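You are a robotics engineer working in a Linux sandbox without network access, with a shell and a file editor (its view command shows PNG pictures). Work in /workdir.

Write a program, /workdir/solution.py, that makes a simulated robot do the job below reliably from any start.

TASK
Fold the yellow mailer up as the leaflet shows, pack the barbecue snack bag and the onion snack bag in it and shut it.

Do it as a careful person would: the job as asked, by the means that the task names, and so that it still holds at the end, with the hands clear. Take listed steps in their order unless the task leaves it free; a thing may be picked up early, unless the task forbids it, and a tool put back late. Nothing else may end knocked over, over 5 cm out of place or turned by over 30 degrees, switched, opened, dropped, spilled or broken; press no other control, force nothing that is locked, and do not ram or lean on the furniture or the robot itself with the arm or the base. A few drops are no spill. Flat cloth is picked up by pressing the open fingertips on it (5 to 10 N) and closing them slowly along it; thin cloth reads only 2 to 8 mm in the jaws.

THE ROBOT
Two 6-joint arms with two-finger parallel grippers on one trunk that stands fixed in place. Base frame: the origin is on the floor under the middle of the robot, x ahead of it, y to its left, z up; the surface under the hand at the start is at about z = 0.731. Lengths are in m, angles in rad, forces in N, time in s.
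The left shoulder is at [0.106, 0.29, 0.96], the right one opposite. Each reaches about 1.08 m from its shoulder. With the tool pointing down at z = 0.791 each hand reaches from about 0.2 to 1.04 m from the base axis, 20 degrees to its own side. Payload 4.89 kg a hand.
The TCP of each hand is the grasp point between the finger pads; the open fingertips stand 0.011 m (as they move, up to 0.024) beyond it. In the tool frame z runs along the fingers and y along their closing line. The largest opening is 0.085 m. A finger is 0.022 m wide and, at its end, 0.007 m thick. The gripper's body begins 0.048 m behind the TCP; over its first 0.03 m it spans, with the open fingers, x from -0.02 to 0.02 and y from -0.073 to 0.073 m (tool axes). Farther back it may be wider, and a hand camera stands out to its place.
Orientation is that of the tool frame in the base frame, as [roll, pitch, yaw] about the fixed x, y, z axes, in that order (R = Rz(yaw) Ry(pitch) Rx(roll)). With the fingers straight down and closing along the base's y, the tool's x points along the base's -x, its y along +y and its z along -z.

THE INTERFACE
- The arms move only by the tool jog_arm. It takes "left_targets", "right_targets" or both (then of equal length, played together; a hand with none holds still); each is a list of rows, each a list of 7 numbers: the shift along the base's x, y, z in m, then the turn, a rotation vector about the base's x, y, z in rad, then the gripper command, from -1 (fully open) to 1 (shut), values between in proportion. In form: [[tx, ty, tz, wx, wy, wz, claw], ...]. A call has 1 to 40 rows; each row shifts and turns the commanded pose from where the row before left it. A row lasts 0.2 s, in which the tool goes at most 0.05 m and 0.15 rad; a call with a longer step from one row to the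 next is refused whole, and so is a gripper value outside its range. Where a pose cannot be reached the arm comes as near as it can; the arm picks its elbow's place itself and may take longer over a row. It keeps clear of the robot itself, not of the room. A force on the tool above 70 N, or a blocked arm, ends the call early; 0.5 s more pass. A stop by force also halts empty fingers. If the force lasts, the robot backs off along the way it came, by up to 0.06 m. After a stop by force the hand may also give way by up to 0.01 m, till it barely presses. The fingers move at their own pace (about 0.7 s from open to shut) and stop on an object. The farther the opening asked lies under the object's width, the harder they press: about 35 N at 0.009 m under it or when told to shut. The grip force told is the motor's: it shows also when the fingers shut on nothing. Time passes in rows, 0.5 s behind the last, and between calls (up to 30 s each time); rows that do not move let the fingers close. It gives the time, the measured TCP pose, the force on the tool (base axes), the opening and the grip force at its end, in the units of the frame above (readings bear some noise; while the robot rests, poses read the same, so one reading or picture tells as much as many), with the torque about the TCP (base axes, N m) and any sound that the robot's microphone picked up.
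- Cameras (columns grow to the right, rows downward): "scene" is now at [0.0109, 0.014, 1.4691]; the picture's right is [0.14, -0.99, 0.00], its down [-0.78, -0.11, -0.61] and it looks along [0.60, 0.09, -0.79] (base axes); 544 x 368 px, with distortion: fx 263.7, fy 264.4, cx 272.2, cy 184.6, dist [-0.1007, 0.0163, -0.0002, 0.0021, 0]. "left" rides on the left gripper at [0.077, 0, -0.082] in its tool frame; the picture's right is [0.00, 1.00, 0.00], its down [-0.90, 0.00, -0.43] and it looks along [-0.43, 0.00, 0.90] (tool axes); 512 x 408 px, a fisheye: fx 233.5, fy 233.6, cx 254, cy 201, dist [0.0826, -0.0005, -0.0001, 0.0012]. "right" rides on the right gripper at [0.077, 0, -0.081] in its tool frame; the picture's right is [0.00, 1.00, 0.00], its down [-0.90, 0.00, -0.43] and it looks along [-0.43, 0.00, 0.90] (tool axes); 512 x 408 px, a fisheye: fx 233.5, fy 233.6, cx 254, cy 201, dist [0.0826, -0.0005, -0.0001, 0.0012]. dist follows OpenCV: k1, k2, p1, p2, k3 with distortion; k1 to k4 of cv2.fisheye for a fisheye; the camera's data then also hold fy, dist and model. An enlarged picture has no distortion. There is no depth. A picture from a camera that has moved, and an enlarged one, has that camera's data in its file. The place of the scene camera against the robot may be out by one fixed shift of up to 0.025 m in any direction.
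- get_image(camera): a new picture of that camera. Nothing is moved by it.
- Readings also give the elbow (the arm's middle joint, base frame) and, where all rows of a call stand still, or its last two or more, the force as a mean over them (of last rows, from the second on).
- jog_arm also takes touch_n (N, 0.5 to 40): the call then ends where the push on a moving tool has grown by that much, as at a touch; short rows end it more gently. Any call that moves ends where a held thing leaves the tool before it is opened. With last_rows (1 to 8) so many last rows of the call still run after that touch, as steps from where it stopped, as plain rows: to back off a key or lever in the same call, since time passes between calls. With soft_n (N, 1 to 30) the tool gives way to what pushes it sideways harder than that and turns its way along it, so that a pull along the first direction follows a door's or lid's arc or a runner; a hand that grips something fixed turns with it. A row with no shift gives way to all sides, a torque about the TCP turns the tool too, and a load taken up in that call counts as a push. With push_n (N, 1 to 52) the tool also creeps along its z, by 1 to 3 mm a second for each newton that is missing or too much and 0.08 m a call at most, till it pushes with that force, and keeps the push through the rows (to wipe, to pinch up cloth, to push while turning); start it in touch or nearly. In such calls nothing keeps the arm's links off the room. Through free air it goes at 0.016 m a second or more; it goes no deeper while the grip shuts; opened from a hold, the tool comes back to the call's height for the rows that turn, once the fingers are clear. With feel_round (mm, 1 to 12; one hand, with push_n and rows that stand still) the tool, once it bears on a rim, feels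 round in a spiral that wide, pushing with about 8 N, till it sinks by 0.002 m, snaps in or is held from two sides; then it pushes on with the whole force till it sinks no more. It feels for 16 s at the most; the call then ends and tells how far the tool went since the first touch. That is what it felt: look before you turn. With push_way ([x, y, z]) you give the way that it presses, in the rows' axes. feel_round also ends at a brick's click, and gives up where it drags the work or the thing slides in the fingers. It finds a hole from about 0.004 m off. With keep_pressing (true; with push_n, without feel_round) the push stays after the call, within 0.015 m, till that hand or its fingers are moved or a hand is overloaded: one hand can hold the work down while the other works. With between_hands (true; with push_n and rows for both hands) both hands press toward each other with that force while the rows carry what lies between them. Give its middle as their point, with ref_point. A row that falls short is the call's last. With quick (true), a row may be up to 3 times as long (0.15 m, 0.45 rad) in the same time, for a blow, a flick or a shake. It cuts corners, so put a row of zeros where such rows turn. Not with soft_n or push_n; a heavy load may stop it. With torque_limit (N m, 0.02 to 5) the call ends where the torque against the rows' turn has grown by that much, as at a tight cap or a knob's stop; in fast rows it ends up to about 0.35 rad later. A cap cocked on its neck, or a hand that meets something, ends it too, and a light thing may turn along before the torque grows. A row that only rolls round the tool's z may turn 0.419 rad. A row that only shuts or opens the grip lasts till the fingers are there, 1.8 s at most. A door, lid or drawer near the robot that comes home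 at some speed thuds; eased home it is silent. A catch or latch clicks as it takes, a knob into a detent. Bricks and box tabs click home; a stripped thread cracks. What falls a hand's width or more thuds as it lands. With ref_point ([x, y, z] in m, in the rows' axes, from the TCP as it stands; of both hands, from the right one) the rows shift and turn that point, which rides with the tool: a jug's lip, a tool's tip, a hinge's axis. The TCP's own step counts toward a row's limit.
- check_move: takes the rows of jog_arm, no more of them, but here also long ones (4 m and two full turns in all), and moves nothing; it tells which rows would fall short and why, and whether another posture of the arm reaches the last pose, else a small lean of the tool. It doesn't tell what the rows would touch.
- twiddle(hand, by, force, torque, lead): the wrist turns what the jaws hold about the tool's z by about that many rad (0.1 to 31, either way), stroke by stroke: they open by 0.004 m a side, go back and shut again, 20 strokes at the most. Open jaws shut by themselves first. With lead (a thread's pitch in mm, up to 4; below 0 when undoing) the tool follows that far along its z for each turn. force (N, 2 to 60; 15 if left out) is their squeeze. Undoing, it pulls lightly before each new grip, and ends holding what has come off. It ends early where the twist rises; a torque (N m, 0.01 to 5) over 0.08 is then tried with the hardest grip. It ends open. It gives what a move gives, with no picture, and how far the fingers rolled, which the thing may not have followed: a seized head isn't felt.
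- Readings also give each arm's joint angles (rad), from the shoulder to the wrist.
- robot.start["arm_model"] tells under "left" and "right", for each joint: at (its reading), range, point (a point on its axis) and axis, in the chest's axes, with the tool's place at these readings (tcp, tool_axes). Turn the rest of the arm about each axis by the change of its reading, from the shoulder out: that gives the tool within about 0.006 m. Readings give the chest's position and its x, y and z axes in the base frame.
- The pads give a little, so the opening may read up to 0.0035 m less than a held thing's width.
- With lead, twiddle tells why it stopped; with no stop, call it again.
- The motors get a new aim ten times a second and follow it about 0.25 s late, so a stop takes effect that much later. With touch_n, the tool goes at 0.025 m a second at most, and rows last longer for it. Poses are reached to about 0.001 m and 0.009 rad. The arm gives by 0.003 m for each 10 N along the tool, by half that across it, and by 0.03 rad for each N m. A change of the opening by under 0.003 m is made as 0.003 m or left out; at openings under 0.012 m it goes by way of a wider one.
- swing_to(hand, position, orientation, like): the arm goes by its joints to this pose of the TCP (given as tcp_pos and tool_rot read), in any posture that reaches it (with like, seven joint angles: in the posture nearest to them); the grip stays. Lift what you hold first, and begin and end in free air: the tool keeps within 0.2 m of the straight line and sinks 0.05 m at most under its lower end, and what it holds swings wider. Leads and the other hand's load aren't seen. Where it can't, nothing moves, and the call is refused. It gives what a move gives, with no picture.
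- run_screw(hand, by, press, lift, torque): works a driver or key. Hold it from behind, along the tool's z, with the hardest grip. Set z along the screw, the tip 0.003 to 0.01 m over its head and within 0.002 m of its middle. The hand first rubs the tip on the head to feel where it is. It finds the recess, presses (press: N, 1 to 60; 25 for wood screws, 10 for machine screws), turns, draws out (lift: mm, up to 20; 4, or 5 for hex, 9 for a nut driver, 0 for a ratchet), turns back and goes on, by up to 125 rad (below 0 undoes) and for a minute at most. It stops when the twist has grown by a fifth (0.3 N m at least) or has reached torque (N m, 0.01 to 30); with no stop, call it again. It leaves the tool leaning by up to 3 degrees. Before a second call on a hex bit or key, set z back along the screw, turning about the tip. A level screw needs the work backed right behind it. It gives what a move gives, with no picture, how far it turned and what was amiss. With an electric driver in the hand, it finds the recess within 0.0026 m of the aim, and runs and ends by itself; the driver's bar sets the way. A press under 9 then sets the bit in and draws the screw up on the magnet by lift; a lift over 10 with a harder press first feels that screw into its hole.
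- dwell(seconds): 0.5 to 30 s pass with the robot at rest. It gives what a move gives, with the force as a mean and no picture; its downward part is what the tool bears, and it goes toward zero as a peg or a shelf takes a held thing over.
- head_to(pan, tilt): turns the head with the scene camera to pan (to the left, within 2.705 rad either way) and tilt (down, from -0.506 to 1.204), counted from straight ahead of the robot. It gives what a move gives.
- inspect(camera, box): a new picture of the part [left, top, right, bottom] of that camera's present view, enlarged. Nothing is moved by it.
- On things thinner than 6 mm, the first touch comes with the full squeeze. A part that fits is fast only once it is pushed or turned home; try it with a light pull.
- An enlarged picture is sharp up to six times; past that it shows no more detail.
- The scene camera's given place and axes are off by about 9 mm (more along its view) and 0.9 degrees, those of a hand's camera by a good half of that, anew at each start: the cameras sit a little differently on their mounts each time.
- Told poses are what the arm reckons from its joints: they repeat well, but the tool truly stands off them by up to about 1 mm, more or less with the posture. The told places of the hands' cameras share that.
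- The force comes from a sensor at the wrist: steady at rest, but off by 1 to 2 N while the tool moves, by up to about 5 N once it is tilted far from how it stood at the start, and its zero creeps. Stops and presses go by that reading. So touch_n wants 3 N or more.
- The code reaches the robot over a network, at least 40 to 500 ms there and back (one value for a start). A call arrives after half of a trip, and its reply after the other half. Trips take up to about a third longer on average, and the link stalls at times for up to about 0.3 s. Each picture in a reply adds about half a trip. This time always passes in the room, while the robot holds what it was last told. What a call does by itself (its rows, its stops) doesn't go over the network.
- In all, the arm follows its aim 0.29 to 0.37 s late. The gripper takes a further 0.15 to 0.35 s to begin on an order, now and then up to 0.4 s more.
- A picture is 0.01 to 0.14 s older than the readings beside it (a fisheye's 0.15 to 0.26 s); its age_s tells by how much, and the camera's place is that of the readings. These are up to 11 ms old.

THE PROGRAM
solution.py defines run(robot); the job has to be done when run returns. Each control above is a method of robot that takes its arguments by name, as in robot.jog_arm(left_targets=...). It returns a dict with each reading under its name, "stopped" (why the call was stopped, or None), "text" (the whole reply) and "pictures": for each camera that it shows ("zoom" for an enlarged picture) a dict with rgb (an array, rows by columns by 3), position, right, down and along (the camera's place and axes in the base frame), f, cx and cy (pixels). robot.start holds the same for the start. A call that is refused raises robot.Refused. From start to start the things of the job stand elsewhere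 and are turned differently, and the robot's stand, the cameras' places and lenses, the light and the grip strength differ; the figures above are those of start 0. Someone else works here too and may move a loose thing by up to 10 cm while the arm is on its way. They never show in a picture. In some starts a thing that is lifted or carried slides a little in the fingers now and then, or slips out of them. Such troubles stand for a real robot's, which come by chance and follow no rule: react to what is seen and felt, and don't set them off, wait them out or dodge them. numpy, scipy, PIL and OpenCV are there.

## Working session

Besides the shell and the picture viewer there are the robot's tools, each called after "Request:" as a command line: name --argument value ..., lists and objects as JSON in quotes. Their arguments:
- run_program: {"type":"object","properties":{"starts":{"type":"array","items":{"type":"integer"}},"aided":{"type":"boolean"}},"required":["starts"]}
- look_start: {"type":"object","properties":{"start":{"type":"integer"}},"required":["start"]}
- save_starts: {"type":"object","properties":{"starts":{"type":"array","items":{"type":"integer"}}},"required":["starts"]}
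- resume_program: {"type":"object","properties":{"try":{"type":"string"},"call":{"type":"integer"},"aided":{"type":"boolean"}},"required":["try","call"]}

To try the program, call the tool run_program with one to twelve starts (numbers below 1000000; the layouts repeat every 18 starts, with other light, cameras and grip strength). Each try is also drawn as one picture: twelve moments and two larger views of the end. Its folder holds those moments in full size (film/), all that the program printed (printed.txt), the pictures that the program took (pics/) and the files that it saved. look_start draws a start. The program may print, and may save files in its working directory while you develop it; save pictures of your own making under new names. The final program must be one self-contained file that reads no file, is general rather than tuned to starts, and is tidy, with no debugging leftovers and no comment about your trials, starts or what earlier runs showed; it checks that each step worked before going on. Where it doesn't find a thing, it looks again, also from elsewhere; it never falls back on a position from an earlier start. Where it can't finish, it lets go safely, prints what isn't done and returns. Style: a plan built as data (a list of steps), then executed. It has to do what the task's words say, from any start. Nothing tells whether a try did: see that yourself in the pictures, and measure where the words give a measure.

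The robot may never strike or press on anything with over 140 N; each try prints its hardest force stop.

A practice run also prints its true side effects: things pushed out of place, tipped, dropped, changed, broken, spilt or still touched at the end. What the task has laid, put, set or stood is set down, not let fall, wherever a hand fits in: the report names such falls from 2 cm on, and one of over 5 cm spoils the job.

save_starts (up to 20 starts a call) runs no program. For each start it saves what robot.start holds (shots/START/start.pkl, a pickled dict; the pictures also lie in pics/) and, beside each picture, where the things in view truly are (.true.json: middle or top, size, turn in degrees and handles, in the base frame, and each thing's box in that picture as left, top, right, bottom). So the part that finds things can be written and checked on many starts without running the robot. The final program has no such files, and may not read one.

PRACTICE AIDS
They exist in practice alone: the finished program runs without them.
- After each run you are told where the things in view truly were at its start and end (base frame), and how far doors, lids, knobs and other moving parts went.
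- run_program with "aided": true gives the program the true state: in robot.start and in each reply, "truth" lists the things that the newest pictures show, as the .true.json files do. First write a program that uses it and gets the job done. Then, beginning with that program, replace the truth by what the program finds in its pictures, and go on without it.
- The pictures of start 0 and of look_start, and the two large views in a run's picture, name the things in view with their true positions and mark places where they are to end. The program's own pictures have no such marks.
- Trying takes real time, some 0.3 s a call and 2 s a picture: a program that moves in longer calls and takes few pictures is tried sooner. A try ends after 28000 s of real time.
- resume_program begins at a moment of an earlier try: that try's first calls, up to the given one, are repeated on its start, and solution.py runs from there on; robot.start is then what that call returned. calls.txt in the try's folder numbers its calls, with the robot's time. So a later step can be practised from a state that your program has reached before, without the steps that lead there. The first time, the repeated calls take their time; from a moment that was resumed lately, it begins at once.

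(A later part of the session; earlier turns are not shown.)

```bash
cd /workdir && ls && wc -l src/*.py && cat src/a_geometry.py
```

```text
calib.pkl
cam.py
chk.py
close.py
d1.py
d2.py
d3.py
dev.py
dry.py
dry.sh
dry2.py
g5.py
kin.py
l1.py
lg.sh
lib0.py
mk.sh
model.py
mont.py
old
p1.py
p2.py
paths.py
pics
runs
shots
solution.py
src
start0
tables.pkl
top.py
tr.py
truepose.pkl
v1.py
v2.py
v3.py
  301 src/a_geometry.py
  240 src/b_vision.py
  220 src/c_motions.py
   81 src/d_arms.py
  421 src/e_job.py
   58 src/f_plan.py
 1321 total
"""Folds the yellow mailer, packs the two snack bags in it and shuts it.

Lengths are in metres and angles in degrees. The mailer's frame has its origin under the middle of its
bottom, x to its right and y toward its lid; the table's frame has x along its front edge and y inward.
"""
import re
from collections import namedtuple

import cv2
import numpy as np
from scipy.spatial.transform import Rotation

HANDS = ('left', 'right')
SIDE = {-1: 'left', 1: 'right'}


class Trouble(Exception):
    """A step did not go as planned."""


# ---------------------------------------------------------------- geometry

def unit(v):
    v = np.asarray(v, float)
    return v / (np.linalg.norm(v, axis=-1, keepdims=True) + 1e-12)


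def pose(p, R=np.eye(3)):
    T = np.eye(4)
    T[:3, :3], T[:3, 3] = R, p
    return T


def inverse(T):
    return pose(-T[:3, 3] @ T[:3, :3], T[:3, :3].T)


def put(T, points):
    return np.asarray(points, float) @ T[:3, :3].T + T[:3, 3]


def turned(axis, angle):
    return cv2.Rodrigues(unit(axis) * np.radians(angle))[0]


def about(point, axis, angle):
    R = turned(axis, angle)
    return pose(point - R @ point, R)


def flat(x, y, yaw=0.0, z=0.0):
    return pose([x, y, z], turned([0, 0, 1], yaw))


def yaw_of(T):
    return np.degrees(np.arctan2(T[1, 0], T[0, 0]))


def difference(A, B):
    """The shift and the rotation vector that lead from pose A to pose B."""
    return B[:3, 3] - A[:3, 3], Rotation.from_matrix(B[:3, :3] @ A[:3, :3].T).as_rotvec()


def blend(A, B, part):
    shift, turn = difference(A, B)
    return pose(A[:3, 3] + shift * part, cv2.Rodrigues(turn * part)[0] @ A[:3, :3])


def between(keys, step):
    """Rows from key row to key row, their first column at most step apart."""
    rows = [np.array(keys[0], float)]
    for a, b in zip(keys, keys[1:]):
        rows += list(np.linspace(a, b, max(1, int(np.ceil(abs(b[0] - a[0]) / step))) + 1)[1:])
    return rows


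def raised(T, height):
    return pose([0, 0, height]) @ T


def backed(T, way):
    return T @ pose([0, 0, -way])


# ---------------------------------------------------------------- the mailer

Panel = namedtuple('Panel', 'parent out crease outline')
CARD = 0.002


def die_cut():
    """The blank's panels: what each hangs on, its way outward, its crease's place and its outline."""
    def panel(parent, out, crease, outline, sx=1, sy=1):
        return Panel(parent, np.array([*out, 0.0]), crease / 1000, np.array(outline) * [sx, sy] / 1000)

    def box(x0, x1, y0, y1):
        return [(x0, y0), (x1, y0), (x1, y1), (x0, y1)]

    def arc(x, y, radius, start, end):
        return [(x + radius * np.cos(a), y + radius * np.sin(a)) for a in np.radians(np.linspace(start, end, 5))]

    ear = [(83.4, 126), (110, 124), (134.5, 109.5), (134.5, 63), (130, 58), (83.4, 57.5)]
    wing = [(77.5, 129), (90, 131), (105, 139), (122, 153), (140, 175), (140, 210), (77.5, 231)]
    inner = [(162.6, -53.5), (232.5, -50.5), (232.5, 50.5), (162.6, 53.5)]
    flap = [(-73, 238), (73, 238)] + arc(53, 284, 20, 0, 90) + arc(-53, 284, 20, 90, 180)
    panels = {'bottom': panel(None, (0, 0), 0, box(-85.8, 85.8, -56, 56)),
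              'front': panel('bottom', (0, -1), 56, box(-83.4, 83.4, -56, -128)[:3] + arc(0, -128, 10, 0, 180) + [(-83.4, -128)]),
              'back': panel('bottom', (0, 1), 56, box(-83.4, 83.4, 56, 128)),
              'lid': panel('back', (0, 1), 128, box(-77.5, 77.5, 128, 238)),
              'flap': panel('lid', (0, 1), 238, flap)}
    for s, side in SIDE.items():
        panels[side + ' front ear'] = panel('front', (s, 0), 83.4, ear, s, -1)
        panels[side + ' back ear'] = panel('back', (s, 0), 83.4, ear, s)
        panels[side + ' outer'] = panel('bottom', (s, 0), 85.8, box(85.8, 157.8, -56, 56), s)
        panels[side + ' top'] = panel(side + ' outer', (s, 0), 157.8, box(157.8, 162.6, -54, 54), s)
        panels[side + ' inner'] = panel(side + ' top', (s, 0), 162.6, inner, s)
        panels[side + ' wing'] = panel('lid', (s, 0), 77.5, wing, s)
    return panels


PANELS = die_cut()


def panel_pose(name, angles):
    """Where the flat panel goes in the mailer's frame at these crease angles."""
    panel = PANELS[name]
    if panel.parent is None:
        return np.eye(4)
    T = panel_pose(panel.parent, angles)
    if not angles.get(name):
        return T
    return T @ about(panel.out * panel.crease + [0, 0, CARD / 2], [panel.out[1], -panel.out[0], 0], angles[name])


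def place_of(state):
    """A thing's pose. Its state is a dict: its shape, x, y, z, yaw and whatever else the shape takes."""
    return flat(state['x'], state['y'], state['yaw'], state['z'])


def mailer_shape(state):
    """A shape gives, for each flat part, its pose, its outline and its thickness."""
    M = place_of(state)
    return {name: (M @ panel_pose(name, state), panel.outline, CARD) for name, panel in PANELS.items()}


# ---------------------------------------------------------------- the bags and their holder

BAG = (0.064, 0.026, 0.098)
PLATE = (0.09, 0.124, 0.018)
POCKET = (0.075, 0.037, 0.048)
POCKET_Y = 0.033


def rectangle(width, height):
    return np.array([(-1, -1), (1, -1), (1, 1), (-1, 1)]) * [width / 2, height / 2]


def block(name, T, size):
    """The top and the sides of a block that stands at T."""
    faces = {name: (T @ pose([0, 0, size[2]]), rectangle(*size[:2]), 0)}
    for i in range(4):
        side = flat(0, 0, 90 * i) @ pose([0, size[1 - i % 2] / 2, size[2] / 2], turned([1, 0, 0], 90))
        faces[f'{name} {i}'] = (T @ side, rectangle(size[i % 2], size[2]), 0)
    return faces


def pillow(name, T):
    """Slices through a bag whose middle is at T and whose faces look along z."""
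    return {f'{name} {level}': (T @ pose([0, 0, level * BAG[1] / 2]), rectangle(BAG[0], BAG[2]) * (1 - 0.55 * level ** 2), 0)
            for level in (-0.9, -0.6, -0.3, 0, 0.3, 0.6, 0.9)}


def pocket_pose(state, s):
    """The upright frame of the bag in pocket s, leaning as the bag does."""
    return place_of(state) @ flat(0, s * POCKET_Y) @ about([0, 0, 0.033], [1, 0, 0], state.get(('lean', s), 0))


def holder_shape(state):
    H = place_of(state)
    faces = block('plate', H, PLATE)
    for s in (-1, 1):
        faces.update(block(f'pocket {s}', H @ flat(0, s * POCKET_Y), POCKET))
    for s in state['filled']:
        faces.update(pillow(f'bag {s}', pocket_pose(state, s) @ pose([0, 0, PLATE[2] + BAG[2] / 2], turned([1, 0, 0], 90))))
    return faces


def lying_bag_shape(state):
    return pillow('bag', raised(place_of(state), BAG[1] / 2))


# ---------------------------------------------------------------- hands and arms

def axes(z, x):
    z = unit(z)
    x = unit(x - z * (z @ x))
    return np.column_stack([x, np.cross(z, x), z])


def tool(lean_x=0, lean_y=0, camera=-90):
    """Tool axes with the wrist leaning toward +x and +y, and the camera on the given bearing."""
    lean_x, lean_y, camera = np.radians([lean_x, lean_y, camera])
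    return axes([-np.tan(lean_x), -np.tan(lean_y), -1], [np.cos(camera), np.sin(camera), 0])


def tip_length(width):
    """How far the fingertips stand beyond the TCP at this opening."""
    return np.sqrt(0.0575 ** 2 - (width / 2 - 0.0057) ** 2) - 0.0335


def finger(point, R, width=0.0, side=0):
    """The TCP pose with one fingertip (side 0: the middle of both) at the point."""
    return pose(point - R @ [0, side * (width / 2 + 0.0037), tip_length(width)], R)


def half_finger(direction, R, side):
    return abs(direction @ R[:, 0]) * 0.011 + abs(direction @ R[:, 1]) * (0.0037 if side else 0.0075)


def against(P, u, v, R, width=0.0, side=0):
    """The TCP pose with the fingertip on the outer face of the panel placed at P."""
    normal = -P[:3, 2]
    return finger(put(P, [u, v, 0]) + normal * half_finger(normal, R, side), R, width, side)


def under(P, u, v, out, R, depth):
    """The TCP pose with the shut fingers depth beyond the edge point (u, v), under the panel placed at P."""
    normal, along = -P[:3, 2], R[:, 2]
    if along @ normal <= 0:
        return against(P, u - out[0] * depth, v - out[1] * depth, R)
    away = unit(np.cross(np.cross(P[:3, :2] @ out, normal), along))
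    away *= np.sign(away @ normal)
    return finger(put(P, [u, v, 0]) + along * depth + away * half_finger(away, R, 0), R)


def handed(T, s):
    """A tool pose meant for the mailer's right side, for side s."""
    return T if s > 0 else np.diag([-1.0, 1, 1, 1]) @ T @ np.diag([1.0, -1, 1, 1])


def arm_posture(hand, poses):
    """For each tool pose, the six joint angles and the arm's course from the shoulder to the gripper."""
    mirror = np.array([1, -1 if hand == 'left' else 1, 1])
    x, z, tcp = (poses[:, :3, i] * mirror for i in (0, 2, 3))
    base, up, upper, fore = np.array([0.06, -0.42, 0.96]), np.array([0, 0, 1.0]), 0.425, 0.392

    def dot(a, b):
        return (a * b).sum(-1, keepdims=True)

    wrist = tcp - 0.242 * z
    dx, dy = (wrist - base)[:, :1], (wrist - base)[:, 1:2]
    pan = np.arctan2(dy, dx) - np.arcsin(np.minimum(1, 0.134 / np.hypot(dx, dy)))
    ahead = np.hstack([np.cos(pan), np.sin(pan), 0 * pan])
    across = np.cross(up, ahead)
    pitch = np.arctan2(-dot(z, ahead), -dot(z, up))
    link = np.cos(pitch) * ahead - np.sin(pitch) * up
    knuckle = wrist - 0.1 * link
    far, high = dot(knuckle - base, ahead), dot(knuckle - base, up)
    bend = np.arccos(np.clip((far ** 2 + high ** 2 - upper ** 2 - fore ** 2) / (2 * upper * fore), -1, 1))
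    lift = np.arctan2(far, high) - np.arctan2(fore * np.sin(bend), upper + fore * np.cos(bend))
    elbow = base + upper * (np.sin(lift) * ahead + np.cos(lift) * up)
    joints = [pan, lift, bend, lift + bend - pitch, np.arccos(np.clip(dot(z, across), -1, 1)),
              np.arctan2(dot(np.cross(x, link), z), -dot(link, x))]
    course = [base + 0.138 * across, elbow + 0.138 * across, elbow + 0.007 * across,
              knuckle - 0.127 * across, knuckle, wrist, tcp - 0.1 * z]
    return np.hstack(joints), np.stack(course, 1) * mirror


def joint_room(hand, poses):
    """About how far each tool pose lies inside the arm's reach."""
    joints, course = arm_posture(hand, poses)
    low, high = np.array([-2.9, -1.6, -9, -1.1, 0.2, -3.0]), np.array([2.9, 1.9, 2.8, 4.7, 2.92, 3.0])
    stretch = np.linalg.norm(course[:, 4] - course[:, 0], axis=1)
    return np.minimum(0.2 * np.minimum(joints - low, high - joints).min(1), 0.812 - stretch)


def hand_balls(poses, width):
    """For each tool pose, balls (x, y, z, radius) that cover the gripper."""
    tip = tip_length(width)
    balls = [(0, 0, -0.085, 0.047), (0.055, 0, -0.095, 0.025), (0.083, 0, -0.094, 0.027), (-0.045, 0, -0.098, 0.028)]
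    for s in (-1, 1):
        balls += [(0, s * (width / 2 + out), tip - back, radius) for out, back, radius in
                  ((0.004, 0.012, 0.012), (0.004, 0.027, 0.013), (0.015, 0.046, 0.022))]
        balls.append((0, s * (0.034 + width / 5), -0.055, 0.024))
    balls = np.array(balls)
    placed = np.c_[balls[:, :3], np.ones(len(balls))] @ poses.transpose(0, 2, 1)
    placed[..., 3] = balls[:, 3]
    return placed


def arm_balls(hand, poses):
    """For each tool pose, balls that cover the arm up to its gripper."""
    radii, counts = (0.075, 0.075, 0.068, 0.055, 0.058, 0.058, 0.045), (8, 2, 8, 3, 2, 4)
    course = np.dstack([arm_posture(hand, poses)[1], np.tile(radii, (len(poses), 1))])
    return np.hstack([np.linspace(course[:, i], course[:, i + 1], n, endpoint=False, axis=1) for i, n in enumerate(counts)])


def body_balls(hand, poses, width=0.04):
    return np.hstack([arm_balls(hand, poses), hand_balls(poses, width)])
```

```bash
cd /workdir && cat src/b_vision.py src/c_motions.py
```

```text
# ---------------------------------------------------------------- pictures

def mount_keys(camera):
    return [(camera, i) for i in range(6)]


def sample(image, pixels):
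    """The image's values at these pixels."""
    at = pixels.reshape(-1, 2).astype(np.float32)
    padded = np.resize(at, (-(-len(at) // 1024), 1024, 2))
    values = cv2.remap(image, padded, None, cv2.INTER_LINEAR, borderMode=cv2.BORDER_REPLICATE)
    return values.reshape(-1, *image.shape[2:])[:len(at)].reshape(pixels.shape[:-1] + image.shape[2:])


def plane_grid(T, x0, x1, y0, y1, step):
    """Points of the plane z = 0 of the frame T: x along the columns, y along the rows."""
    x, y = np.meshgrid(np.arange(x0, x1, step), np.arange(y0, y1, step))
    return put(T, np.stack([x, y, 0 * x], -1))


def warmth(rgb):
    """Red over blue: low on the grey table, in light or shade, and high on card, wood and snacks."""
    return np.log((rgb[..., 0] + 6) / (rgb[..., 2] + 6))


class View:
    """A picture, its camera and the parts of the robot that may hide things in it."""

    def __init__(self, camera, picture, balls):
        self.camera, self.data, self.balls = camera, picture, balls
        self.rgb = np.asarray(picture['rgb'], np.float32)
        self.told = pose(picture['position'], np.column_stack([picture[k] for k in ('right', 'down', 'along')]))
        self.grey = np.median(warmth(self.rgb))

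    def place(self, state):
        """The camera's pose, put right by what is known of its mount."""
        error = np.array([state.get(key, 0.0) for key in mount_keys(self.camera)])
        return self.told @ pose(error[:3], cv2.Rodrigues(np.radians(error[3:]))[0])

    def pixels(self, points, state):
        x, y, z = np.moveaxis(put(inverse(self.place(state)), points), -1, 0)
        data, k = self.data, self.data.get('dist')
        if data.get('model') == 'fisheye':
            r = np.hypot(x, y) + 1e-12
            a = np.arctan2(r, z)
            scale = a * np.polyval([*k[3::-1], 1], a * a) / r
            x, y = x * scale, y * scale
        else:
            x, y = x / np.maximum(z, 0.01), y / np.maximum(z, 0.01)
            if k is not None:
                r2 = x * x + y * y
                scale = np.polyval([k[4], k[1], k[0], 1], np.minimum(r2, 2.5))
                x, y = (x * scale + 2 * k[2] * x * y + k[3] * (r2 + 2 * x * x),
                        y * scale + k[2] * (r2 + 2 * y * y) + 2 * k[3] * x * y)
        return np.stack([data['cx'] + data['f'] * x - 0.5, data['cy'] + data.get('fy', data['f']) * y - 0.5], -1)

    def shows(self, points, state):
        """Which of the points lie in the picture, with no part of the robot before them."""
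        eye = self.place(state)
        rays = points - eye[:3, 3]
        far, rays = np.linalg.norm(rays, axis=-1), unit(rays)
        at = self.pixels(points, state)
        shown = (at > 3).all(-1) & (at < np.array(self.rgb.shape[1::-1]) - 4).all(-1) & (rays @ eye[:3, 2] > 0.55)
        for ball in self.balls:
            middle = ball[:3] - eye[:3, 3]
            if np.linalg.norm(middle) > ball[3] + 0.02:
                along = np.clip(rays @ middle, 0, far)
                shown &= middle @ middle - 2 * along * (rays @ middle) + along ** 2 > ball[3] ** 2
        return shown

    def colours(self, points, state):
        return sample(self.rgb, self.pixels(points, state))

    def balance(self, table, state):
        """Takes the table's own warmth as grey."""
        grid = plane_grid(table, -0.4, 0.5, 0.04, 0.42, 0.01)
        shown = self.shows(grid, state)
        if shown.sum() > 50:
            self.grey = np.percentile(warmth(self.colours(grid[shown], state)), 25)

    def warm(self, rgb, state):
        """From 0 for the table's colour to 1 for the thing's."""
        return np.clip((warmth(rgb) - self.grey) / state['contrast'] * 2 - 0.5, 0, 1)

    def covers(self, points, state):
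        """Which of the points have the thing in their line of sight."""
        faces = [self.pixels(put(T, outline), state) for _, T, outline in shown_faces(state, self.place(state)[:3, 3])]
        mask = cv2.dilate(filled(self.rgb.shape[:2], faces), np.ones((5, 5)))
        return sample(mask, self.pixels(points, state)) > 0

    def scale(self, point, state):
        """Pixels to the metre at that point."""
        return self.data['f'] / np.linalg.norm(point - self.place(state)[:3, 3], axis=-1)


# ---------------------------------------------------------------- finding things

def shown_faces(state, eye):
    """For each part of a thing: its name, its pose and the outline of its face toward the eye."""
    for name, (T, outline, thickness) in state['shape'](state).items():
        face = thickness if (eye - T[:3, 3]) @ T[:3, 2] > 0 else 0.0
        yield name, T, np.c_[outline, np.full(len(outline), face)]


def filled(shape, polygons):
    mask = np.zeros(shape, np.uint8)
    for polygon in polygons:
        cv2.fillPoly(mask, [np.round(np.clip(polygon, -9999, 9999) * 16).astype(np.int32)], 1, shift=4)
    return mask


def search(view, state, span, yaws, others=(), allowed=None):
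    """The place within span at which the thing's shape best covers warm colour, and how well it does."""
    step = 0.004
    eye, middle = view.place(state)[:3, 3], place_of(state)[:3, 3]
    shadows = {}
    for yaw in yaws:
        corners = [put(T, outline) - eye for _, T, outline in shown_faces({**state, 'yaw': yaw}, eye)]
        shadows[yaw] = [(eye + rays * (middle[2] - eye[2]) / rays[:, 2:] - middle)[:, :2] / step for rays in corners]
    half, span = min(150, 8 + int(max(abs(np.vstack(s)).max() for s in shadows.values()))), int(span / step)
    grid = plane_grid(pose(middle), *np.array([-span - half, span + half + 0.5] * 2) * step, step)
    shown = view.shows(grid, state)
    for other in others:
        shown &= ~view.covers(grid, other)
    warm = ((2 * view.warm(view.colours(grid, state), state) - 1) * shown).astype(np.float32)
    places = grid[half:-half, half:-half]
    mask = None if allowed is None else allowed(places).astype(np.uint8)
    found = []
    for yaw in yaws:
        shape = filled((2 * half + 1,) * 2, [shadow + half for shadow in shadows[yaw]])
        pattern = (2.0 * shape - cv2.dilate(shape, np.ones((11, 11)))).astype(np.float32)
        _, score, _, at = cv2.minMaxLoc(cv2.matchTemplate(warm, pattern, cv2.TM_CCORR), mask)
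        found.append((score / abs(pattern).sum(), yaw, *places[at[::-1]][:2]))
    score, yaw, x, y = max(found)
    return {**state, 'x': x, 'y': y, 'yaw': yaw}, score


def outline_marks(view, state):
    """Points on a thing's silhouette: their parts, their places on these, their pixels and normals."""
    names, spots, points, ahead, polygons = [], [], [], [], []
    for name, T, outline in shown_faces(state, view.place(state)[:3, 3]):
        ring = []
        for a, b in zip(outline, np.roll(outline, -1, 0)):
            n = int(np.linalg.norm(b - a) / 0.005) + 1
            along = a + (b - a) * (np.arange(n)[:, None] + 0.5) / n
            ring += [a, *along]
            names += [name] * n
            spots.append(along)
            points.append(put(T, along))
            ahead.append(put(T, along + unit(b - a) * 0.001))
        polygons.append(view.pixels(put(T, ring), state))
    spots, points, ahead = np.vstack(spots), np.vstack(points), np.vstack(ahead)
    at = view.pixels(points, state)
    normals = unit((view.pixels(ahead, state) - at)[:, ::-1] * [1, -1])
    mask = filled(view.rgb.shape[:2], polygons).astype(np.float32)
    aside = normals[:, None] * np.array([2, 3.5, 5])[:, None]
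    plus, minus = (sample(mask, at[:, None] + s * aside).mean(1) for s in (1, -1))
    keep = (abs(plus - minus) > 0.9) & view.shows(points, state)
    normals *= np.sign(minus - plus)[:, None]
    return np.array(names)[keep], spots[keep], at[keep], normals[keep], view.scale(points[keep], state)


def warm_edges(view, at, normals, reach, state):
    """How many pixels out from each mark the warm colour ends (nan where it does not)."""
    steps = np.arange(-np.ceil(reach.max()) - 4, np.ceil(reach.max()) + 4.1, 0.5)
    lines = at[:, None] + steps[:, None] * normals[:, None]
    beside = (normals[:, ::-1] * [1, -1])[:, None]
    rgb = np.mean([sample(view.rgb, lines + k * beside) for k in (-1, 0, 1)], 0)
    drop = cv2.filter2D(view.warm(rgb, state), -1, np.array([[1.0] * 6 + [0] * 3 + [-1.0] * 6]) / 6)
    best = np.argmax(drop * (1 - 0.4 * (steps / reach[:, None]) ** 2) * (abs(steps) <= reach[:, None]), 1)
    rows = np.arange(len(at))
    excess = rgb[..., 0] - np.exp(view.grey) * rgb[..., 2]
    slope = np.maximum(-np.gradient(excess, axis=1), 0) ** 2 * (abs(steps - steps[best][:, None]) <= 2.5)
    return np.where(drop[rows, best] > 0.4, slope @ steps / (slope.sum(1) + 1e-9), np.nan)


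def solve(misses, state, start, spreads):
    """One robust Gauss-Newton step on the keys of spreads, which hold them near their values in start."""
    keys, spread = list(spreads), np.array(list(spreads.values()), float)
    miss = misses(state)
    slopes = np.column_stack([(misses({**state, k: state.get(k, 0.0) + 1e-3 * spreads[k]}) - miss) / 1e-3 for k in keys])
    strayed = np.array([state.get(k, 0.0) - start.get(k, 0.0) for k in keys]) / spread
    step = np.zeros(len(keys))
    for _ in range(4):
        weighted = slopes.T / (1 + (miss + slopes @ step) ** 2)
        step = -np.linalg.solve(weighted @ slopes + np.eye(len(keys)), weighted @ miss + strayed)
    return {**state, **{k: state.get(k, 0.0) + d for k, d in zip(keys, step * spread)}}


def fit(views, state, spreads, reaches=(0.02, 0.014, 0.009, 0.006, 0.004, 0.003)):
    """Fits the keys of spreads to the thing's edges; also tells, mark by mark, the part and whether it fits."""
    start = state
    for reach in reaches:
        seen, names, fits = [], [], []
        for view in views:
            parts, spots, at, normals, scale = outline_marks(view, state)
            if len(at):
                offsets = warm_edges(view, at, normals, np.maximum(reach * scale, 2.5), state)
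                ok = np.isfinite(offsets)
                seen.append((view, parts[ok], spots[ok], (at + offsets[:, None] * normals)[ok],
                             (normals / np.maximum(0.2 * reach * scale, 0.5)[:, None])[ok]))
                names += list(parts)
                fits += list(abs(np.nan_to_num(offsets, nan=99)) < np.maximum(0.0025 * scale, 1.2))

        def misses(trial):
            shape = trial['shape'](trial)
            out = [np.zeros(0)]
            for view, parts, spots, edges, normals in seen:
                points = np.zeros_like(spots)
                for name in set(parts):
                    points[parts == name] = put(shape[name][0], spots[parts == name])
                out.append(((view.pixels(points, trial) - edges) * normals).sum(1))
            return np.concatenate(out)

        state = solve(misses, state, start, spreads)
    return state, np.array(names), np.array(fits, bool)


def find_table(view, state, near=None):
    """The table's frame, from the step in brightness at its front edge."""
    def steps(frame, y0, y1, pitch):
        ys, xs = np.arange(y0, y1, pitch), np.arange(-0.3, 0.3, 0.01)
        grid = put(frame, np.stack(np.meshgrid(xs, ys, 0), -1)[:, :, 0])
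        shown, light = view.shows(grid, state), np.log(view.colours(grid, state)[..., 2] + 6)
        rise = np.clip(light[2:] - light[:-2], -0.3, 0.3) * (shown[2:] & shown[:-2])
        return ys[1:-1], rise.sum(1) / np.maximum(shown[1:-1].sum(1), 20)

    if near is None:
        frames, band = [place_of({**state, 'yaw': yaw}) for yaw in np.arange(-130, -50, 0.5)], (-0.4, 0, 0.004)
    else:
        frames, band = [near @ flat(0, 0, turn) for turn in np.arange(-3, 3, 0.1)], (-0.07, 0.07, 0.002)
    frame = max(frames, key=lambda frame: (np.maximum(steps(frame, *band)[1], 0) ** 3).sum())
    ys, rise = steps(frame, *band)
    # The top's front face gives two steps; the edge is the inner one.
    peaks = (rise > 0.3 * rise.max()) & (rise >= np.roll(rise, 1)) & (abs(ys - ys[rise.argmax()]) < 0.025)
    if rise.max() < 0.08:
        raise Trouble("the table's edge is not to be seen")
    return frame @ flat(0, ys[peaks].max())


# ---------------------------------------------------------------- motions, in the mailer's frame
# Each function takes the crease angles and gives a list of moves, the first of them through free air.
# Card springs back, so a panel is folded well past its goal and kept there for some seconds.

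Move = namedtuple('Move', 'paths widths speed wait check')


def move(hand, path=(), width=None, speed=0.2, wait=0.0, check=None):
    widths = {} if width is None else {hand: np.atleast_1d(width)}
    return Move({hand: np.reshape(path, (-1, 4, 4))}, widths, speed, wait, check)


def together(first, second):
    return first._replace(paths={**first.paths, **second.paths}, widths={**first.widths, **second.widths})


def on_side(s, motion):
    """A motion written for work on the right side, for side s."""
    other = dict(zip(HANDS, HANDS[::s]))
    return lambda angles: [m._replace(paths={other[h]: handed(path, s) for h, path in m.paths.items()},
                                      widths={other[h]: w for h, w in m.widths.items()}) for m in motion(angles)]


def pin(hand, T, width, via=()):
    return [move(hand, [*via, backed(raised(T, 0.008), 0.035)], width), move(hand, raised(T, 0.008), speed=0.08),
            move(hand, raised(T, -0.0055), speed=0.03, check='pressing')]


def grasp(hand, T, width, way, via=()):
    return [move(hand, [*via, backed(T, way)], width), move(hand, T, speed=0.12), move(hand, width=0, wait=0.4, check='card')]


def release(hand, T, way):
    return [move(hand, width=0.036, wait=0.4), move(hand, backed(T, way))]


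def overfold(hand, place, keys, back_to, way, via=()):
    """Pushes a small panel through the key rows (its angle first), and lets it spring back."""
    rows = between(keys, 12)
    path = [place(*row) for row in rows]
    home = [T for T, row in zip(path, rows) if row[0] > back_to][::-1]
    return [move(hand, [*via, backed(path[0], way)], 0), move(hand, path[0], speed=0.15),
            move(hand, path, speed=0.1, wait=5), move(hand, [*home, backed(home[-1], way)])]


FRONT_PIN = finger([-0.04, 0.068, 0.005], tool(-30, 0, 180), 0.05)
BACK_PIN = finger([-0.146, -0.015, 0.007], tool(-36, 0, 180), 0.05)
RIM_PIN = finger([0.0903, -0.012, 0.0714], tool(35, 0, 0), 0.04)


def pin_for_front(angles):
    return pin('left', FRONT_PIN, 0.05, [raised(FRONT_PIN, 0.12)])


def raise_front(angles):
    """Lifts the front wall where it overhangs the table."""
    R = tool(20, -28, 0)
    lifting = [under(panel_pose('front', {'front': a}), 0.055, -0.128, (0, -1), R, 0.02) for a in range(0, 61, 6)]
    pushing = [against(panel_pose('front', {'front': a}), 0.05, -0.108, R) for a in np.linspace(66, 156, 12)]
    outside = pose([0, -0.022, 0]) @ lifting[0]
    return [move('right', [raised(outside, 0.14), raised(outside, 0.06)], 0), move('right', outside, speed=0.07),
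            move('right', lifting, speed=0.08), move('right', pushing, speed=0.1, wait=6),
            move('right', [*pushing[:0:-1], backed(pushing[1], 0.1)]), move('left', backed(FRONT_PIN, 0.16))]


def pin_for_back(angles):
    return pin('right', BACK_PIN, 0.05, [raised(BACK_PIN, 0.12)])


def raise_back(angles):
    """Lifts the tuck flap where it overhangs the table, and works down the lid to the back wall."""
    def lifting(a, depth):
        return under(panel_pose('back', {'back': a}), -0.04, 0.304, (0, 1), tool(20, 54, 75), depth)

    def pushing(a, u, v, *lean):
        return against(panel_pose('back', {'back': a}), u, v, tool(*lean))

    keys = [(40, -0.04, 0.271, 20, 54, 75), (50, -0.035, 0.251, 18, 54, 76), (65, -0.03, 0.206, 15, 52, 78),
            (80, -0.03, 0.156, 12, 50, 80), (92, -0.03, 0.114, 10, 45, 82), (150, -0.03, 0.11, 5, 25, 86)]
    home = [pushing(*row) for row in between([keys[-1], (74, -0.03, 0.112, 10, 48, 82)], 8)]
    outside, inside = (raised(lifting(0, depth), -0.004) for depth in (-0.02, 0.022))
    return [move('left', [raised(outside, 0.14), raised(outside, 0.05)], 0), move('left', [outside, inside], speed=0.07),
            move('left', [lifting(a, 0.022 + a * 0.0002) for a in range(0, 36, 5)], speed=0.1),
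            move('left', [pushing(*row) for row in between(keys, 4)], speed=0.1, wait=6),
            move('left', [*home, backed(home[-1], 0.1), finger([0, 0.25, 0.25], tool(0, 30, 100))]),
            move('right', raised(BACK_PIN, 0.13))]


def front_grip(angle, x, lean, camera):
    return panel_pose('front', {'front': angle - 90}) @ finger([x, -0.056, 0.036], tool(lean, 0, camera))


def hold_front(angles):
    T = front_grip(angles['front'], -0.035, -25, 180)
    return grasp('left', T, 0.045, 0.07, [backed(T, 0.15)]) + [move('left', front_grip(87, -0.035, -25, 180), speed=0.05)]


def fold_front_ear(angles):
    def place(a, u, *lean):
        return against(panel_pose('right front ear', {'front': 86, 'right front ear': a}), u, -0.098, tool(*lean))

    keys = [(-30, 0.1214, 20, -20, 0), (0, 0.1214, 20, -20, 0), (90, 0.1214, 25, 0, -10), (148, 0.1194, 25, 12, -20)]
    return overfold('right', place, keys, 65, 0.12) + release('left', front_grip(87, -0.035, -25, 180), 0.13)


def lid_grip(angle, height):
    return panel_pose('back', {'back': angle - 90}) @ finger([-0.058, 0.056, height], tool(-50, 0, 180))


def hold_lid(angles, height=0.15):
    """Takes the lid by its left wing and sets it upright."""
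    upright = [lid_grip(a, height) for a in np.linspace(angles['back'], 90, 4)]
    return grasp('left', upright[0], 0.06, 0.09, [backed(upright[0], 0.12)]) + [move('left', upright, speed=0.08)]


def fold_back_ear(angles):
    def place(a, u, v, *lean):
        return against(panel_pose('right back ear', {'back': 89, 'right back ear': a}), u, v, tool(*lean))

    keys = [(-25, 0.1224, 0.096, 45, 10, 0), (0, 0.1224, 0.096, 45, 6, 0), (45, 0.1224, 0.098, 44, -12, -5),
            (90, 0.1214, 0.101, 35, -19, -25), (125, 0.1204, 0.102, 26, -20, -45), (153, 0.1184, 0.102, 18, -24, -60)]
    return overfold('right', place, keys, 65, 0.1) + release('left', lid_grip(90, 0.15), 0.12)


def roll_side(angles):
    """Tips the mailer to get under its side panel, rolls that over the ears and presses its tabs home."""
    def panel(a, rolled=0):
        return panel_pose('right inner', {'right outer': a, 'right top': rolled / 2, 'right inner': rolled / 2})

    def lifting(a):
        return under(panel(a), 0.2325, 0, (1, 0), tool(33), 0.022)

    def pushing(a, rolled, u, lean):
        return against(panel(a, rolled), u, -0.008, tool(lean), 0.055, 1)

    def astride(width, z):
        return finger([0.0875 - width / 2, -0.004, z], tool(), width)

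    heel = -0.0858 if angles.get('left outer') or angles.get('right outer') else -0.2325
    level = lid_grip(90, 0.15)
    tipped = about([heel, 0, 0], [0, -1, 0], np.degrees(0.045 / (0.2325 - heel))) @ level
    outside = pose([0.035, 0, 0]) @ lifting(12)
    widths = np.linspace(0.051, 0.007, 12)
    return [move('right', raised(outside, 0.12), 0), move('left', tipped, speed=0.06), move('right', outside, speed=0.08),
            move('right', lifting(12), speed=0.07), together(move('right', lifting(20), speed=0.07), move('left', level)),
            move('right', [lifting(a) for a in range(25, 51, 5)], speed=0.1),
            move('right', pushing(64, 0, 0.205, 33), 0.055, speed=0.03),
            move('right', [pushing(*row) for row in between([(64, 0, 0.205, 33), (90, 0, 0.2, 28)], 5)], speed=0.1),
            move('right', [pushing(90, *row) for row in between([(0, 0.2, 28), (90, 0.205, 0)], 8)], speed=0.08),
            move('right', [astride(0.055, 0.066), astride(0.055, 0.025)], speed=0.06),
            move('right', [astride(width, 0.025) for width in widths], widths),
            move('right', width=0, wait=1.6), move('right', width=0.025),
            move('right', astride(0.008, 0.085)), move('right', width=0),
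            move('right', astride(0.008, 0.0715), speed=0.025, wait=0.4, check='clicked'),
            move('right', [astride(0.008, 0.11), finger([0.17, -0.03, 0.17], tool(15))]),
            *release('left', level, 0.12)]


def wing_place(a, u, v, *lean):
    return against(panel_pose('right wing', {'back': 90, 'right wing': a}), u, v, tool(*lean))


def hold_lid_low(angles):
    return hold_lid(angles, 0.135)


def fold_first_wing(angles):
    keys = [(-25, 0.1235, 0.19, 20, 5), (0, 0.1235, 0.19, 20, 3), (90, 0.1235, 0.19, 20, -12), (156, 0.1215, 0.19, 15, -24)]
    return overfold('right', wing_place, keys, 65, 0.1)


def fold_flap(angles):
    def place(a):
        return against(panel_pose('flap', {'back': 90, 'flap': a}), 0.025, 0.284, tool(22))

    return overfold('right', place, [(-20,), (118,)], 50, 0.055, [finger([0.1, 0.02, 0.29], tool(22))])


def flap_grip(angle):
    R = axes([-0.64, -0.77, 0], [0.77, -0.64, 0])
    return panel_pose('flap', {'back': 90, 'flap': angle}) @ finger([0.03, 0.272, 0.001], R)


def hold_flap(angles):
    """The right hand takes the lid over, by its flap."""
    via = [finger([0.12, -0.04, 0.27], tool(40, -30, -45))]
    return grasp('right', flap_grip(angles['flap']), 0.035, 0.08, via) + release('left', lid_grip(90, 0.135), 0.14)


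def fold_second_wing(angles):
    keys = [(-25, 0.1235, 0.184, 30, 5, -90), (0, 0.1235, 0.184, 30, 0, -90), (45, 0.1235, 0.184, 38, -15, -75),
            (90, 0.1235, 0.184, 42, -32, -60), (125, 0.1225, 0.184, 42, -45, -55), (157, 0.1215, 0.184, 36, -52, -60)]
    return (overfold('left', lambda *row: handed(wing_place(*row), -1), keys, 65, 0.1)
            + release('right', flap_grip(angles['flap']), 0.1))


def pin_rim(angles):
    return pin('right', RIM_PIN, 0.04, [finger([0.18, -0.07, 0.2], tool(35, -10, 0)), backed(RIM_PIN, 0.08)])


def shut_lid(angles):
    """One finger leads the lid down while the other keeps the flap bent, till that is behind the front wall."""
    def on_lid(a, v, lean, width):
        R = tool(0, -lean, 180)
        point = put(panel_pose('lid', {'back': 90, 'lid': a}), [-0.015, v, 0])
        return finger(point - R[:, 1] * width / 2, R, width)

    def astride(a, width=0.046, flap=116):
        short = width * np.cos(np.radians(180 - flap - 0.73 * a)) / np.sin(np.radians(flap))
        return a, 0.2395 - short, 0.27 * a, width

    leading = [on_lid(*astride(a)) for a in np.linspace(0, 63, 16)]
    opening = np.linspace(astride(63), (67, 0.191, 14, 0.075), 7)
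    pressing = [on_lid(*row) for row in between([opening[-1], (89.5, 0.196, 0, 0.075)], 6)]
    return [move('left', [finger([-0.17, 0, 0.29], tool(-10, 0, -150)), raised(leading[0], 0.09)], 0.046),
            move('left', leading, speed=0.05), move('left', [on_lid(*row) for row in opening], opening[:, 3], speed=0.05),
            move('left', pressing, speed=0.025, wait=4), move('left', raised(pressing[-1], 0.08), speed=0.08),
            move('right', backed(RIM_PIN, 0.1))]
```

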